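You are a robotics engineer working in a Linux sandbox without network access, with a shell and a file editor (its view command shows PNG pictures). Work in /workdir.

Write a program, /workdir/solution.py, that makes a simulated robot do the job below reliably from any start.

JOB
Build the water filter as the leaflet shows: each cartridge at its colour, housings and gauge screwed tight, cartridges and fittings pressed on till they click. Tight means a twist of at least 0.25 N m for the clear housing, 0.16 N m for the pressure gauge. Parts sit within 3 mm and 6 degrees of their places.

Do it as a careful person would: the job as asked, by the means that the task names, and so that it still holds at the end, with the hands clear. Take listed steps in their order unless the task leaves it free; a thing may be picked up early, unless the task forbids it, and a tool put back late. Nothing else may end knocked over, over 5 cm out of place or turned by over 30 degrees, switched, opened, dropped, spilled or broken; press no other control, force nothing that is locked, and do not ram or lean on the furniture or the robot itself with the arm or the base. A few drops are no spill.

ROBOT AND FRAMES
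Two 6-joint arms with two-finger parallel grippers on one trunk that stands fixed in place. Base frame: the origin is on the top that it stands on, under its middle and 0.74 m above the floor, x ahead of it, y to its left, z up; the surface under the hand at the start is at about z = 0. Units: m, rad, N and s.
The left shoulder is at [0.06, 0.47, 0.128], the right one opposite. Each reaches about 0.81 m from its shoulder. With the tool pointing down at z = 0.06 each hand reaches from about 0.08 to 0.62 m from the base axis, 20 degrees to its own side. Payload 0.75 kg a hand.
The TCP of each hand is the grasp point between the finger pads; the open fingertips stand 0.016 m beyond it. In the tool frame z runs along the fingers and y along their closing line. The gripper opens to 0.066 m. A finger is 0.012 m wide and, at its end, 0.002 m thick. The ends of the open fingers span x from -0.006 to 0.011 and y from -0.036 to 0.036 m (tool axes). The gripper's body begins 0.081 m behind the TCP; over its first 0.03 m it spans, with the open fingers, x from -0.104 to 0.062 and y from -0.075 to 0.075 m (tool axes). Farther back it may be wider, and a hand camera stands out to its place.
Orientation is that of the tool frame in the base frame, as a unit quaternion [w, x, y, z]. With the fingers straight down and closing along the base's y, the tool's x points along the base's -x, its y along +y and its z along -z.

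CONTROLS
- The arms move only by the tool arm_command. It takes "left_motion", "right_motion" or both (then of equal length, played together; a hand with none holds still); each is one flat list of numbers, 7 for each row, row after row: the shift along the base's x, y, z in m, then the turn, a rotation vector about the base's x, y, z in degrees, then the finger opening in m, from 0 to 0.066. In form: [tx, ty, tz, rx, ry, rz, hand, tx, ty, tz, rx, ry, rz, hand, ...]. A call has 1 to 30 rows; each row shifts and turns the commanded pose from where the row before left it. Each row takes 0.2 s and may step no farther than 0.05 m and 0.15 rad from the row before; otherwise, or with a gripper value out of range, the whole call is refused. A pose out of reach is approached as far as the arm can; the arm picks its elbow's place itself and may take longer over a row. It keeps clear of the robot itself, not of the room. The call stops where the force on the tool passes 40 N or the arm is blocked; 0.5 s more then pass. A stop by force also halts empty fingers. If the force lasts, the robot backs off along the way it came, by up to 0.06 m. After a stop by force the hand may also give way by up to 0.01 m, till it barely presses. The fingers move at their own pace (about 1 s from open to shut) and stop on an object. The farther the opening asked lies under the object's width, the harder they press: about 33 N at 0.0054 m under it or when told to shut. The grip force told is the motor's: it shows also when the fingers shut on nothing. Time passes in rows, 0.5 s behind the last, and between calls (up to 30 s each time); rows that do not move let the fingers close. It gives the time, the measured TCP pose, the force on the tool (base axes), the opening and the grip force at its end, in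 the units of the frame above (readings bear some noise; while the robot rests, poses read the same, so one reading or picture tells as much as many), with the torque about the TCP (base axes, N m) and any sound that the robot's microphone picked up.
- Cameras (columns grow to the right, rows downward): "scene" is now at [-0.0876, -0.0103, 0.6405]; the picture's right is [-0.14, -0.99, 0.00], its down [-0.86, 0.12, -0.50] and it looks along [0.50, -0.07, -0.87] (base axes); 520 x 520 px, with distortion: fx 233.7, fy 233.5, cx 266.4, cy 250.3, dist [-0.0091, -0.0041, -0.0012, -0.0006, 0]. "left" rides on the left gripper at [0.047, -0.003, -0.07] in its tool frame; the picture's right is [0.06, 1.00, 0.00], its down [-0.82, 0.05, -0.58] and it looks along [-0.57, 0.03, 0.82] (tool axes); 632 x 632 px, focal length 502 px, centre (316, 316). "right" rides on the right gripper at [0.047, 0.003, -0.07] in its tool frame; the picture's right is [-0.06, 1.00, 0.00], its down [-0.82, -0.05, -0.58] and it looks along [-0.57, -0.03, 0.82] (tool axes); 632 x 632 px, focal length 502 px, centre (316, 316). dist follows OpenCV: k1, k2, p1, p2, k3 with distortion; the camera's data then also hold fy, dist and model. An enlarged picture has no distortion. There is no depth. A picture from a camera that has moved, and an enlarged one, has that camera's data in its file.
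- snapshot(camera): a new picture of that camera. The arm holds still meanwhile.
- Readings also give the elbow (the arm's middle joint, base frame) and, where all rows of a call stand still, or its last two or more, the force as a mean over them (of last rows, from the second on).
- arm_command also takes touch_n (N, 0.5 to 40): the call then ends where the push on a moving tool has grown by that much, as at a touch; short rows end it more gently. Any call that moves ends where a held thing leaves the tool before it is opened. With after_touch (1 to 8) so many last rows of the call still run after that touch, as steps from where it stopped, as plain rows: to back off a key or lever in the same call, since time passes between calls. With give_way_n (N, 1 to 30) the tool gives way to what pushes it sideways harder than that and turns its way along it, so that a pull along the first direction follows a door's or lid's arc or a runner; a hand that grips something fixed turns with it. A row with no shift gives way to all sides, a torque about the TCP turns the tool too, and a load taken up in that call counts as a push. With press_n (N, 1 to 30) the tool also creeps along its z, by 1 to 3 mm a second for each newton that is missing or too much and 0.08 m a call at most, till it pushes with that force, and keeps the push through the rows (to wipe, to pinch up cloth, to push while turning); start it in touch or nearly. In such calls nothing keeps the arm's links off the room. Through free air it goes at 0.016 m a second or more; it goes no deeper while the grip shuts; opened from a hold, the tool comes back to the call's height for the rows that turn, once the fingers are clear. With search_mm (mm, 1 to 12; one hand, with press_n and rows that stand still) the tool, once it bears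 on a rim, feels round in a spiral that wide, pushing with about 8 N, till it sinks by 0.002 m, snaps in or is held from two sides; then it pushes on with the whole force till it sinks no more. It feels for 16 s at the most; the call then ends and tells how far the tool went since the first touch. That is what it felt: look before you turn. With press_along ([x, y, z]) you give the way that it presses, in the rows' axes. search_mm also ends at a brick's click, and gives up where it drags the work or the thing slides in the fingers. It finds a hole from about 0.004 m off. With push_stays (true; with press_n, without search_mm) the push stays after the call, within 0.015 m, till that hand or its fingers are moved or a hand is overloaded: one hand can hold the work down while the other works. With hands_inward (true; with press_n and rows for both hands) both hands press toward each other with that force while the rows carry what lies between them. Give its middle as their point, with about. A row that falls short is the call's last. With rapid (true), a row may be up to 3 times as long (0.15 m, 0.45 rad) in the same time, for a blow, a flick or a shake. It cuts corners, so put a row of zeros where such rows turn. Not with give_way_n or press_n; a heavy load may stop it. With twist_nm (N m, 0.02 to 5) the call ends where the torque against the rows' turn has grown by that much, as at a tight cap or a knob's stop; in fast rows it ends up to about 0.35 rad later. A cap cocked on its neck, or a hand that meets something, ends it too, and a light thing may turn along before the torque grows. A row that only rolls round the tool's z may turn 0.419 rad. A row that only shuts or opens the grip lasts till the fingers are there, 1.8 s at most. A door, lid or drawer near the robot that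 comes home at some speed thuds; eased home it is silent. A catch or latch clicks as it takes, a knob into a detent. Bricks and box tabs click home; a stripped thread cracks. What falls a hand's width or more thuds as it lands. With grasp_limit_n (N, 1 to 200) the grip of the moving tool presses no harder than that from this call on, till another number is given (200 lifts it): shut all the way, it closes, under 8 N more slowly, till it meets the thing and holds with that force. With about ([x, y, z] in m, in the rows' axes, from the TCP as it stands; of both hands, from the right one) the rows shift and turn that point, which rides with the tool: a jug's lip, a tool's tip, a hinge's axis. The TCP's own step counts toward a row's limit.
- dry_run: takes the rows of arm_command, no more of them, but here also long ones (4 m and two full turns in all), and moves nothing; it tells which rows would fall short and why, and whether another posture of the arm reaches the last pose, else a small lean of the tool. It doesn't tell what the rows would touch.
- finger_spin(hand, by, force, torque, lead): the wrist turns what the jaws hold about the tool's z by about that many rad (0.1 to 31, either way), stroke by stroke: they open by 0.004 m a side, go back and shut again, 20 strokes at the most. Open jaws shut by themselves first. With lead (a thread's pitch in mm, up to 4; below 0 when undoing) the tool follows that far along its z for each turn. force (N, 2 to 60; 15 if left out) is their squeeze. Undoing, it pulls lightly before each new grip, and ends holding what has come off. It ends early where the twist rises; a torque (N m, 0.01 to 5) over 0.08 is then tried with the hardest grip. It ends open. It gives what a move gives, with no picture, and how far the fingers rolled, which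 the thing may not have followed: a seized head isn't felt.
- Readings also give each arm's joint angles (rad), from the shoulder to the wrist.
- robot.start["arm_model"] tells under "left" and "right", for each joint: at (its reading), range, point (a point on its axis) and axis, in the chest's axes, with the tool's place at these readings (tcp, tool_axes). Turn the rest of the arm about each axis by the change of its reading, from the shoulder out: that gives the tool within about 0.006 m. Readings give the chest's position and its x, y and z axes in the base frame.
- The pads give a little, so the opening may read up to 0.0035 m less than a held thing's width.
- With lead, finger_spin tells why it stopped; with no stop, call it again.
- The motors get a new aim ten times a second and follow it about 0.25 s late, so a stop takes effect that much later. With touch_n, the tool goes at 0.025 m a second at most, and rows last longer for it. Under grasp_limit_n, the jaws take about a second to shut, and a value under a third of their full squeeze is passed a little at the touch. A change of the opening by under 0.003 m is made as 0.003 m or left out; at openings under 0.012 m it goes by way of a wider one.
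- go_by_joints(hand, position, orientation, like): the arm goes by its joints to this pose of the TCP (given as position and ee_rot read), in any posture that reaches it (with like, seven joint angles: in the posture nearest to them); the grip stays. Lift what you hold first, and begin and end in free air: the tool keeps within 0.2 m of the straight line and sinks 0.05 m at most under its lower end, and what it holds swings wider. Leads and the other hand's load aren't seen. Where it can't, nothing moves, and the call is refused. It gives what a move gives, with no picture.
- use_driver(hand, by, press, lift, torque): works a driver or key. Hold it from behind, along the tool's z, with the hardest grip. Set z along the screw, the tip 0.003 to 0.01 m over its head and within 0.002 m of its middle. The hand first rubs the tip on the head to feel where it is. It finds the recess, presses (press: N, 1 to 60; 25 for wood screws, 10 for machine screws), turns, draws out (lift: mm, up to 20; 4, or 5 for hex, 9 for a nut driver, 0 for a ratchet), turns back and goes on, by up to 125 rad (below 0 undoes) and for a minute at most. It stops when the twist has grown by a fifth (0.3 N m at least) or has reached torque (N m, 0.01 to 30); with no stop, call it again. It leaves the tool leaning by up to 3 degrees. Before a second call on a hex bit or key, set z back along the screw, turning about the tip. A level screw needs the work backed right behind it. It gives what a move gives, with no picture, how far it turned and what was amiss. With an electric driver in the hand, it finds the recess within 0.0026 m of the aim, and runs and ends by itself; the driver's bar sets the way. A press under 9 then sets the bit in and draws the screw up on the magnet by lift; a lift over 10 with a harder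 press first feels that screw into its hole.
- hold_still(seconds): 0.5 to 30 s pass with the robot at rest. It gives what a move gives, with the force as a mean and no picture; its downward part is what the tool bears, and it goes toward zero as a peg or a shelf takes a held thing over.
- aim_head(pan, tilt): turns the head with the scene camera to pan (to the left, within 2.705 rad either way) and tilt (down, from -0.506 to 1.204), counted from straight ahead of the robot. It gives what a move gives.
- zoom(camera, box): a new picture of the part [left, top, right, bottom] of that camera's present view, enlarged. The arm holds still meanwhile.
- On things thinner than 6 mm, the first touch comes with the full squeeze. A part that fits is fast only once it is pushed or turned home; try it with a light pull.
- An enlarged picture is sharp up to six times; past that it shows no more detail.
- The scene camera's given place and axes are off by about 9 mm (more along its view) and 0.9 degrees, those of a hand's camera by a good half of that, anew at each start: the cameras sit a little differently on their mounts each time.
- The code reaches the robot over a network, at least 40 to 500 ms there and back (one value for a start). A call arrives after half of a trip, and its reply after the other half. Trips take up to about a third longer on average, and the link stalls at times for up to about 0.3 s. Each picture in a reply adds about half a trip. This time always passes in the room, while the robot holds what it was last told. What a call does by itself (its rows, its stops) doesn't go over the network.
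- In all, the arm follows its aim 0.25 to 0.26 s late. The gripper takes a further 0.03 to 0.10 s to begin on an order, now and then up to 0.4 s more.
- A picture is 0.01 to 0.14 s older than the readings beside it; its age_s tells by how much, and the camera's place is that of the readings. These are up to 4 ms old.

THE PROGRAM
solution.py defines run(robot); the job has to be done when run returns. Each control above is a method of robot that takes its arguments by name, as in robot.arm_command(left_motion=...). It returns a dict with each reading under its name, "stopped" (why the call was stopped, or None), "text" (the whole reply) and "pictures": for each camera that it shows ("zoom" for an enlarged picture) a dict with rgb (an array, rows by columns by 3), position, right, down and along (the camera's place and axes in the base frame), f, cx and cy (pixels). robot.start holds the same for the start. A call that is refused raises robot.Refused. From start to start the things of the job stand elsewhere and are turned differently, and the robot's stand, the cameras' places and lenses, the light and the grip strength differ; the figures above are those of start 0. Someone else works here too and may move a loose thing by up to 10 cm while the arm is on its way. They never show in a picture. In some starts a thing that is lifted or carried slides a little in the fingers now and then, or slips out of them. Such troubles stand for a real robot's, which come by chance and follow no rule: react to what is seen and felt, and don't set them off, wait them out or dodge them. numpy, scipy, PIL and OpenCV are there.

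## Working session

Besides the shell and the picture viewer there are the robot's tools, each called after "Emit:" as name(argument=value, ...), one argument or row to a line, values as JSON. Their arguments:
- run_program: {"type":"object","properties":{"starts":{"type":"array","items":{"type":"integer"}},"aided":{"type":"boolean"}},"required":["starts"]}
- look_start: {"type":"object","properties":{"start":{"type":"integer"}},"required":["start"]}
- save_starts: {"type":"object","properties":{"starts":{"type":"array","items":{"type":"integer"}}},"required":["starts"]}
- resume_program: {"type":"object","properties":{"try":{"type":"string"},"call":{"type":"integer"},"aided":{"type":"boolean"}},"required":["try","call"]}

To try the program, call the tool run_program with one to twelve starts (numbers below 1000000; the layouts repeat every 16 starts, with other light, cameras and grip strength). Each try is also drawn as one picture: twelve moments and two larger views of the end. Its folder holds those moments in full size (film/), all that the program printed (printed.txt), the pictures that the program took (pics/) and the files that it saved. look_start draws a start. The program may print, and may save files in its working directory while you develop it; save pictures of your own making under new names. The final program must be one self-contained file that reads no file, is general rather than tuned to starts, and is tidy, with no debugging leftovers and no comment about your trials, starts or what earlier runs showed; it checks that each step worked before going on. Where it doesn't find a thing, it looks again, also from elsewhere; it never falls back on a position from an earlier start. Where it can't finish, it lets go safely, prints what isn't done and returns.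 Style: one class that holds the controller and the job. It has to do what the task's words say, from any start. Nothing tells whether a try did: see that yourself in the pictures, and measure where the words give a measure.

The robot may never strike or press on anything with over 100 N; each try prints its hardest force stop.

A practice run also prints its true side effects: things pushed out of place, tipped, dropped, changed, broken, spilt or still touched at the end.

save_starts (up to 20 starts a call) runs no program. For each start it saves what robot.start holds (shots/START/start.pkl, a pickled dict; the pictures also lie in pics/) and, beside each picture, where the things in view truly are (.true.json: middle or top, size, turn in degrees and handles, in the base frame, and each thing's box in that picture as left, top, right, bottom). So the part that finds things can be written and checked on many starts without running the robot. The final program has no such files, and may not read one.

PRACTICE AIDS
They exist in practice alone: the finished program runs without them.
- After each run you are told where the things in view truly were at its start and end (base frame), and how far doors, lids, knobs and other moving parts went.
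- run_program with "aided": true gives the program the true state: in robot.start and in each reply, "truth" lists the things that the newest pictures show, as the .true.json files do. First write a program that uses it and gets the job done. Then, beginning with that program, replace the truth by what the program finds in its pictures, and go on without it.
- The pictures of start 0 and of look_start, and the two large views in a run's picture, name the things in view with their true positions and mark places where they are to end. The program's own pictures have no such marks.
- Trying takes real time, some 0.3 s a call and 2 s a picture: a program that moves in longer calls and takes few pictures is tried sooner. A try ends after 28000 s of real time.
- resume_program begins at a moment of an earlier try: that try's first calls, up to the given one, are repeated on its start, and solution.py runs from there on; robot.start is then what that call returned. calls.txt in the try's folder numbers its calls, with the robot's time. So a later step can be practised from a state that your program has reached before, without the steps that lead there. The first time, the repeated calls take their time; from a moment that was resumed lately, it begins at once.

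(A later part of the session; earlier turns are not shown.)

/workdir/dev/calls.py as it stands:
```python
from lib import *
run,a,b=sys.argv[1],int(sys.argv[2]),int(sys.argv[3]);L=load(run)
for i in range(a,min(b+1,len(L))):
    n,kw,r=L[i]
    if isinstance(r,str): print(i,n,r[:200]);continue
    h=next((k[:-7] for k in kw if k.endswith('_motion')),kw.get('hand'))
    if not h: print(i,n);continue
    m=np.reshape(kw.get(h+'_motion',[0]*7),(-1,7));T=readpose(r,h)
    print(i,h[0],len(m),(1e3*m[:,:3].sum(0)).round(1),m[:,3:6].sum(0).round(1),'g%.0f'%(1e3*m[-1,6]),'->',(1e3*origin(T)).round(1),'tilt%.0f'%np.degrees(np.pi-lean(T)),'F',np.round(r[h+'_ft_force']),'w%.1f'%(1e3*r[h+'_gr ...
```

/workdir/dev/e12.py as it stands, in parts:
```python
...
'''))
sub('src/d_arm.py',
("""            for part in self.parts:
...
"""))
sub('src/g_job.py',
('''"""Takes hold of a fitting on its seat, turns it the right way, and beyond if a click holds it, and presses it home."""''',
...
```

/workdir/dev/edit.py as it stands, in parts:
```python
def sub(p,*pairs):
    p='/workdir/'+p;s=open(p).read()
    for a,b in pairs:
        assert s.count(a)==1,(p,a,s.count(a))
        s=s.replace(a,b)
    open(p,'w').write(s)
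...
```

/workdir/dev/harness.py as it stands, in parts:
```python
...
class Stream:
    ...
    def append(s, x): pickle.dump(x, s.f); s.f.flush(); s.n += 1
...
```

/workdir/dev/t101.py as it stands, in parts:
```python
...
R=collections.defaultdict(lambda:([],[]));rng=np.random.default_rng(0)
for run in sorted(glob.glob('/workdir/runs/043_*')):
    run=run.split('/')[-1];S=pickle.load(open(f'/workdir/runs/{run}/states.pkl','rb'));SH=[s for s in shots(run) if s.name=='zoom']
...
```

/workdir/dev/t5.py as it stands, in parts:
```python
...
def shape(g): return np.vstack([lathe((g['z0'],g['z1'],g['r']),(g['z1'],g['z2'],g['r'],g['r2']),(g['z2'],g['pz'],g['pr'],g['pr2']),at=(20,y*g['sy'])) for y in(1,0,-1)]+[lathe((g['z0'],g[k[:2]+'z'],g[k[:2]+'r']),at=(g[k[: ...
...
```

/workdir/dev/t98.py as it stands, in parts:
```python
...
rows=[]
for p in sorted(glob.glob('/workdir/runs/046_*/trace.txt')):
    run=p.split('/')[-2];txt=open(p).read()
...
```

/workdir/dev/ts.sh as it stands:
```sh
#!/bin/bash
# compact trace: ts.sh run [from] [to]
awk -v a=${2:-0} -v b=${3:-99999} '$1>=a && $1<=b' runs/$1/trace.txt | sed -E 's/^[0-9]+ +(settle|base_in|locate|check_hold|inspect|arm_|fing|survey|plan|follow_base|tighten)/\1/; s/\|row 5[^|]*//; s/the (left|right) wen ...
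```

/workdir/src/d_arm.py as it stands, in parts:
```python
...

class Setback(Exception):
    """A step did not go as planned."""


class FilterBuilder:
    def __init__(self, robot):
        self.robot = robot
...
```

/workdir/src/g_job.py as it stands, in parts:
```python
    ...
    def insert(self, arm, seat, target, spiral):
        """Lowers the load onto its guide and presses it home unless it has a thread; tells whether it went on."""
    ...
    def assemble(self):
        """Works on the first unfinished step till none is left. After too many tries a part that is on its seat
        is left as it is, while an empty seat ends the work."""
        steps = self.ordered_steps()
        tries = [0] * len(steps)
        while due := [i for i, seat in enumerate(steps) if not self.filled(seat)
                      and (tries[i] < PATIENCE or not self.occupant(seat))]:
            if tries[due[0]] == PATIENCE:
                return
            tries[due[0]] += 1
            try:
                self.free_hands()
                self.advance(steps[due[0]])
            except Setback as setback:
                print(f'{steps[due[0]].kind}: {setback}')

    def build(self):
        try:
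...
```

```bash
cd /workdir; dev/ts.sh 046_start217 | grep -E "pop|== elbow|== spout"; echo; for r in 210 212 213 214 215 218; do dev/ts.sh 046_start$r | grep -E "== spout"; done; cd dev; python calls.py 046_start216 880 930 | cut -c1-220
```

```text
232 == elbow t495 F[0.1 3.7 0.0] q0.83 plan left elbow at [0.178 0.325] tilt0 c0.6 loc at[176.4 323.2 19.2] L0 q0.70 s[-0.9 -0.2 0.1] hold at[403.7 119.3 71.5] L1 w0.0238 q0.50 B[1.7 2.5 0.9] q0.81 s[-0.1 0.2 1.1] hold at[405.0 114.9 65.7] L1 w0.0238 q0.54 went[-0.0013, 0.0029, -0.0125]|it sank and bears again, or is held from two sides hold at[403.5 118.0 53.5] L2 w0.0238 q0.52 snap pop snap B[1.7 2.7 0.7] q0.81 inspect rel[0.2 0.3 0.8] at[400.9 119.1 51.7] L0 yaw1.6 q0.56 
723 == spout t1527 F[-0.9 3.9 0.0] q0.78 plan right spout at [ 0.616 -0.155] tilt24 c9.1 relay[ 0.22 -0.04] L0>0 t24 loc at[629.0 -163.4 71.2] L0 q0.63 s[0.5 -0.8 0.4] hold at[222.9 -16.8 94.4] L2 w0.0078 q0.33 s[-1.8 0.7 -0.8] 
746 == spout t1580 F[-0.9 3.9 0.0] q0.77 plan right spout at [ 0.218 -0.038] tilt0 c1.4 loc at[224.4 -12.0 70.4] L0 q0.72 s[-0.1 -1.0 -1.0] hold at[398.3 -234.3 136.4] L1 w0.0078 q0.31 B[-0.9 3.0 0.5] q0.55 s[-0.5 0.6 -1.0] hold at[397.1 -230.4 105.3] L1 w0.0080 q0.46 B[-0.8 3.3 0.7] q0.56 inspect rel[0.2 -0.1 2.0] at[397.6 -230.0 105.1] L0 yaw0.1 q0.65 
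777 == spout t1647 F[-0.9 3.9 0.0] q0.78 loc at[398.3 -230.7 105.0] L0 q0.65 s[1.1 -0.9 0.3] snap B[-0.9 3.2 0.7] q0.55 inspect rel[0.1 0.2 -1.5] at[397.6 -230.1 101.6] L0 yaw-1.0 q0.66 

761 == spout t1537 F[-1.9 2.2 0.0] q0.78 plan right spout at [ 0.099 -0.109] tilt8 c2.3 loc at[86.0 -98.2 70.8] L0 q0.60 s[-0.1 -0.2 0.8] hold at[351.2 -181.6 134.4] L0 w0.0080 q0.30 B[-2.3 2.2 -0.4] q0.57 s[0.5 0.2 -1.0] hold at[349.1 -180.6 105.4] L1 w0.0080 q0.47 B[-2.3 2.2 -0.8] q0.56 inspect rel[-0.0 0.6 2.1] at[349.6 -181.1 105.2] L0 yaw-0.3 q0.58 
792 == spout t1603 F[-1.8 2.2 0.0] q0.78 loc at[349.9 -181.1 104.9] L0 q0.64 s[-0.1 0.6 -0.3] snap B[-1.4 2.6 0.5] q0.54 inspect rel[0.1 0.1 -1.0] at[349.1 -181.3 102.1] L0 yaw-0.6 q0.62 
787 == spout t1593 F[-1.2 -0.1 0.0] q0.76 plan right spout at [ 0.409 -0.343] tilt0 c1.6 loc at[393.4 -311.1 71.1] L0 q0.65 s[0.2 0.1 -0.5] hold at[399.0 -232.8 132.8] L1 w0.0078 q0.26 B[-1.3 -0.4 0.5] q0.57 s[0.4 0.3 0.7] hold at[398.5 -233.7 104.5] L0 w0.0078 q0.37 snap B[-1.3 -0.3 0.0] q0.58 inspect rel[0.0 0.2 -1.0] at[398.2 -233.8 102.1] L0 yaw-0.1 q0.55 
771 == spout t1625 F[-2.8 0.3 0.0] q0.74 plan right spout at [ 0.516 -0.324] tilt0 c1.4 loc at[550.9 -307.8 70.8] L0 q0.68 s[0.3 -1.0 1.0] hold at[343.8 -234.0 137.0] L1 w0.0078 q0.32 B[-2.4 -0.8 0.6] q0.61 s[0.5 -0.0 -0.7] hold at[347.3 -234.1 105.1] L1 w0.0078 q0.43 snap B[-2.3 -0.5 1.2] q0.60 inspect rel[0.1 -0.4 -0.2] at[347.4 -233.3 102.9] L0 yaw0.8 q0.60 
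729 == spout t1478 F[-0.3 -0.7 0.0] q0.77 plan right spout at [ 0.523 -0.293] tilt8 c5.4 loc at[484.0 -296.1 70.4] L0 q0.60 s[0.6 0.9 0.2] hold at[298.6 -184.4 136.3] L0 w0.0079 q0.33 B[-0.1 -2.0 0.2] q0.54 s[0.5 0.0 -1.0] hold at[299.3 -185.8 103.9] L0 w0.0079 q0.56 snap B[-0.5 -2.3 0.1] q0.59 inspect rel[0.1 -0.0 -1.1] at[299.1 -184.4 102.1] L0 yaw0.4 q0.54 
779 == spout t1579 F[-0.4 -0.0 0.0] q0.74 plan right spout at [ 0.165 -0.299] tilt0 c1.4 loc at[180.3 -257.9 70.7] L0 q0.56 s[0.1 0.4 -0.6] hold at[400.4 -182.9 132.0] L0 w0.0079 q0.27 B[-1.1 -0.5 1.0] q0.61 s[-0.3 0.3 -0.2] hold at[398.9 -184.5 104.5] L0 w0.0079 q0.43 snap B[-1.1 -0.3 1.1] q0.58 inspect rel[0.1 0.0 -0.4] at[400.2 -183.7 102.7] L0 yaw2.0 q0.58 
736 == spout t1509 F[-2.4 2.2 0.0] q0.70 plan right spout at [ 0.255 -0.413] tilt0 c1.7 loc at[259.0 -398.2 69.8] L0 q0.64 s[0.1 -0.2 -0.3] hold at[350.9 -179.4 132.3] L0 w0.0078 q0.29 B[-2.9 3.4 0.7] q0.64 s[-0.5 -0.1 -0.2] hold at[349.5 -179.9 104.9] L0 w0.0080 q0.42 snap B[-2.8 3.4 0.6] q0.60 inspect rel[0.2 -0.1 -0.2] at[349.5 -181.1 103.0] L0 yaw-0.0 q0.58 
880 r 2 [0. 0. 0.] [0 0 0] g0 -> [ 395.6 -165.8  148.9] tilt2 F [0. 1. 0.] w8.0  
881 snapshot
882 r 4 [ 3.8  5.2 -9.3] [ 0.2 -0.2  0.1] g0 -> [ 397.2 -163.7  137.3] tilt3 F [-3. -3. -1.] w8.0  
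883 r 3 [ 2.   3.5 -0.1] [ 1.  -0.6 -0. ] g0 -> [ 400.6 -159.1  137.1] tilt1 F [-0. -2.  0.] w8.0  
884 r 3 [-2.  -3.6  0.1] [-1.   0.6  0. ] g0 -> [ 399.4 -160.1  136.9] tilt2 F [ 1.  1. -1.] w8.0  
885 r 2 [-0.3 -1.2  0. ] [-0.4  0.1  0. ] g0 -> [ 397.4 -162.8  137.1] tilt3 F [-3. -3. -2.] w8.0  
886 r 3 [ 2.6  3.1 -0. ] [ 0.9 -0.8  0. ] g0 -> [ 399.8 -161.2  137. ] tilt2 F [-2. -2. -1.] w8.0  
887 r 12 [0. 0. 0.] [0 0 0] g0 -> [ 402.5 -158.   134.5] tilt1 F [0. 1. 2.] w8.0 {'press_n': 5, 'press_along': [0, 0, -1]} 
888 r 2 [0. 0. 0.] [0 0 0] g0 -> [ 402.5 -158.1  134.5] tilt1 F [0. 0. 4.] w8.0  
889 snapshot
890 r 12 [0. 0. 0.] [0 0 0] g0 -> [ 402.7 -158.1  132.8] tilt1 F [-5. -4.  5.] w8.0 {'press_n': 5, 'press_along': [0, 0, -1], 'search_mm': 3} 
891 r 2 [0. 0. 0.] [0 0 0] g0 -> [ 402.8 -158.   132.8] tilt1 F [-4. -3.  4.] w8.0  
892 snapshot
893 r 7 [ 1.3  1.2 30.1] [ 1.9 -2.  -0.1] g0 -> [ 404.9 -156.2  144.2] tilt1 F [ 0. -0. -4.] w8.0  
894 r 2 [-2.2 -1.9  6.8] [-0.2  0.3  0.9] g0 -> [ 402.7 -158.5  151.5] tilt1 F [ 1.  1. -4.] w8.0  
895 r 2 [-3.5 -2.9 -2.9] [-0.   0.7 -1.1] g0 -> [ 401.1 -158.8  153.2] tilt1 F [ 4.  4. -1.] w8.0  
896 r 2 [0. 0. 0.] [0 0 0] g0 -> [ 401.  -158.9  153.3] tilt1 F [ 5.  4. -1.] w8.0  
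897 snapshot
898 r 5 [ -1.5  -1.6 -13.6] [ 0.4  0.4 -0.2] g0 -> [ 399.5 -161.3  141.2] tilt0 F [ 5.  3. -1.] w8.0  
899 r 4 [-0.4  0.3 -5.1] [ 0.2 -0.1  0. ] g0 -> [ 398.9 -161.9  137.1] tilt0 F [ 3.  3. -0.] w8.0  
900 r 2 [ 0.   0.7 -1.4] [ 0.2 -0.1 -0. ] g0 -> [ 398.5 -160.6  133.5] tilt0 F [ 5.  4. -1.] w8.0  
901 r 4 [ 1.8 -0.8  4.5] [-0.4 -0.4  0.1] g0 -> [ 397.4 -162.7  134.5] tilt0 F [-1.  0. -4.] w8.0  
902 r 3 [2.4 2.  1.1] [ 0.5 -0.7  0. ] g0 -> [ 399.1 -161.3  136.5] tilt1 F [ 0. -0. -3.] w8.0  
903 r 12 [0. 0. 0.] [0 0 0] g0 -> [ 402.7 -158.8  132.5] tilt2 F [2. 3. 4.] w8.0 {'press_n': 5, 'press_along': [0, 0, -1]} 
904 r 2 [0. 0. 0.] [0 0 0] g0 -> [ 402.6 -158.8  132.5] tilt2 F [2. 3. 5.] w8.0  
905 snapshot
906 r 12 [0. 0. 0.] [0 0 0] g0 -> [ 404.1 -167.7  131.7] tilt2 F [4. 4. 6.] w8.0 {'press_n': 5, 'press_along': [0, 0, -1], 'search_mm': 4} 
907 r 2 [0. 0. 0.] [0 0 0] g0 -> [ 404.  -167.8  131.7] tilt2 F [4. 4. 5.] w8.0  
908 snapshot
909 r 8 [-0.  -0.1 32.5] [ 1.2 -1.3 -0.1] g0 -> [ 401.  -169.1  150. ] tilt3 F [ 2. -1. -4.] w8.0  
910 r 3 [  4.4   0.9 -11.7] [-0.9  1.3 -0. ] g0 -> [ 403.5 -168.5  151. ] tilt2 F [-4. -4. -2.] w8.0  
911 r 2 [-6.6  5.5 -2. ] [-1.1  1.3  0.3] g0 -> [ 397.8 -163.6  149.2] tilt1 F [-4. -3. -2.] w8.0  
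912 r 2 [0. 0. 0.] [0 0 0] g0 -> [ 397.9 -163.4  149.3] tilt1 F [-3. -2. -2.] w8.0  
913 snapshot
914 r 5 [  0.6  -2.5 -12.4] [0.3 0.6 0.2] g0 -> [ 400.  -163.9  141. ] tilt1 F [0. 1. 1.] w8.0  
915 r 4 [-1.2 -0.2 -4.9] [ 0.1  0.1 -0. ] g0 -> [ 399.8 -164.5  136.6] tilt1 F [-0.  0.  0.] w8.0  
916 r 2 [-1.   0.2 -1. ] [ 0.1  0.2 -0. ] g0 -> [ 398.7 -163.8  135.5] tilt1 F [1. 0. 1.] w8.0  
917 r 2 [ 1.  -1.3  0. ] [-0.4 -0.3  0.1] g0 -> [ 398.5 -164.4  134.3] tilt1 F [1. 1. 1.] w8.0  
918 r 4 [2.3 1.2 3.7] [ 0.2 -0.5  0. ] g0 -> [ 398.8 -165.4  133.9] tilt1 F [-2. -3. -3.] w8.0  
919 r 3 [0.1 1.5 1.4] [ 0.4  0.  -0.1] g0 -> [ 400.1 -165.1  134.1] tilt1 F [-3. -3. -3.] w8.0  
920 r 2 [-1.   0.7  1.2] [ 0.2  0.3 -0.1] g0 -> [ 398.4 -163.7  134.6] tilt1 F [-2. -2. -2.] w8.0  
921 r 3 [ 1.7 -1.4  0. ] [-0.4 -0.5  0.1] g0 -> [ 400.2 -164.4  135. ] tilt1 F [-3. -3. -2.] w8.0  
922 r 12 [0. 0. 0.] [0 0 0] g0 -> [ 401.6 -161.9  132. ] tilt2 F [0. 0. 2.] w8.0 {'press_n': 5, 'press_along': [0, 0, -1]} 
923 r 2 [0. 0. 0.] [0 0 0] g0 -> [ 401.6 -162.   132. ] tilt2 F [-0.  1.  2.] w8.0  
924 snapshot
925 r 12 [0. 0. 0.] [0 0 0] g0 -> [ 406.3 -172.6  130. ] tilt2 F [1. 2. 9.] w8.0 {'press_n': 5, 'press_along': [0, 0, -1], 'search_mm': 5} 
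926 r 2 [0. 0. 0.] [0 0 0] g0 -> [ 406.3 -172.6  130. ] tilt2 F [1. 2. 9.] w8.0  
927 snapshot
928 r 7 [ 2.4  2.1 28.1] [ 1.1 -1.4  0.1] g0 -> [ 407.3 -173.9  140.6] tilt1 F [ 0.  1. -4.] w8.0  
929 r 2 [-1.6  1.7  5.5] [0.5 0.  0.2] g0 -> [ 407.5 -173.6  146.3] tilt1 F [-0. -0. -4.] w8.0  
930 r 5 [-0.1 -0.1 16.7] [ 0.  -0.1 -0.2] g0 -> [ 408.1 -173.1  162.9] tilt1 F [-0.  0. -4.] w8.0  
```

```bash
cd /workdir; ls runs/046_start210/pics | head -8; python - <<'E'
import glob,cv2,numpy as np
runs={}
for r in sorted(glob.glob('runs/046_*')+glob.glob('runs/043_*')):
    runs[int(r.split('start')[1])%16]=r
ims=[]
for k in sorted(runs):
    z=sorted(glob.glob(runs[k]+'/pics/*zoom*.png'))[0]
    im=cv2.imread(z); h,w=im.shape[:2]
    im=im[int(h*.33):int(h*.67),int(w*.05):int(w*.95)]
    im=cv2.resize(im,(400,151),interpolation=cv2.INTER_AREA); cv2.putText(im,str(k),(3,15),0,.6,(0,255,255),2); ims.append(im)
print(len(ims))
cv2.imwrite('/tmp/bases.png',np.vstack([np.hstack(ims[i:i+4]) for i in range(0,16,4)]))
E
```

```text
000_left.json
000_left.png
000_right.json
000_right.png
000_scene.json
000_scene.png
005_scene.json
005_scene.png
16
```

View /tmp/bases.png

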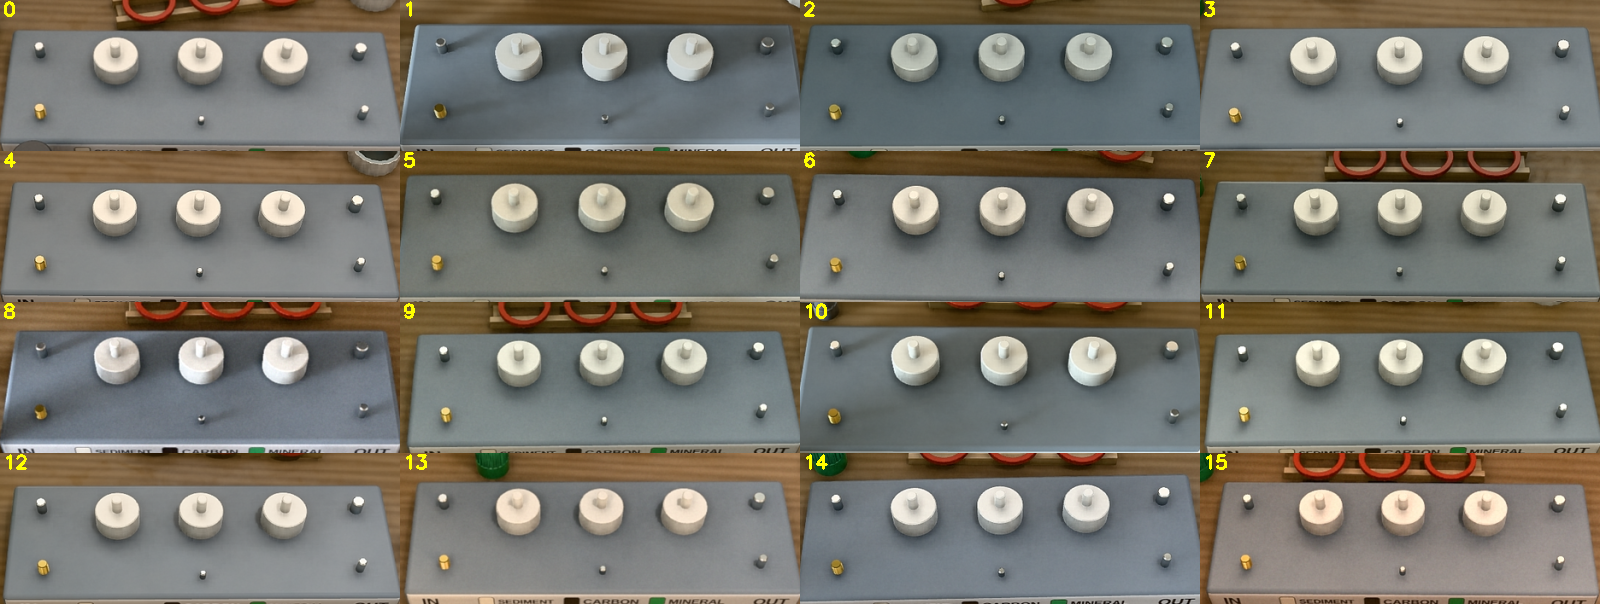

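```bash
cd /workdir; cp -r src /tmp/src_046b; python - <<'E'
import sys; sys.path.insert(0,'dev')
from edit import *
sub('src/d_arm.py',('''class Setback(Exception):
    """A step did not go as planned."""
''','''class Setback(Exception):
    """A step did not go as planned."""


FAILURES = (Setback, ValueError)    # a fit or a plan that has nothing to work on raises ValueError
'''))
sub('src/g_job.py',('''            except Setback as setback:
                print(f'{steps[due[0]].kind}: {setback}')''','''            except FAILURES as failure:
                print(f'{steps[due[0]].kind}: {failure}')'''),
('''        except Setback as setback:
            print(setback)
        for _ in range(3):
            with suppress(Setback):''','''        except FAILURES as failure:
            print(failure)
        for _ in range(3):
            with suppress(*FAILURES):'''))
E
dev/mk.sh
```

```text
1975 /workdir/solution.py
```

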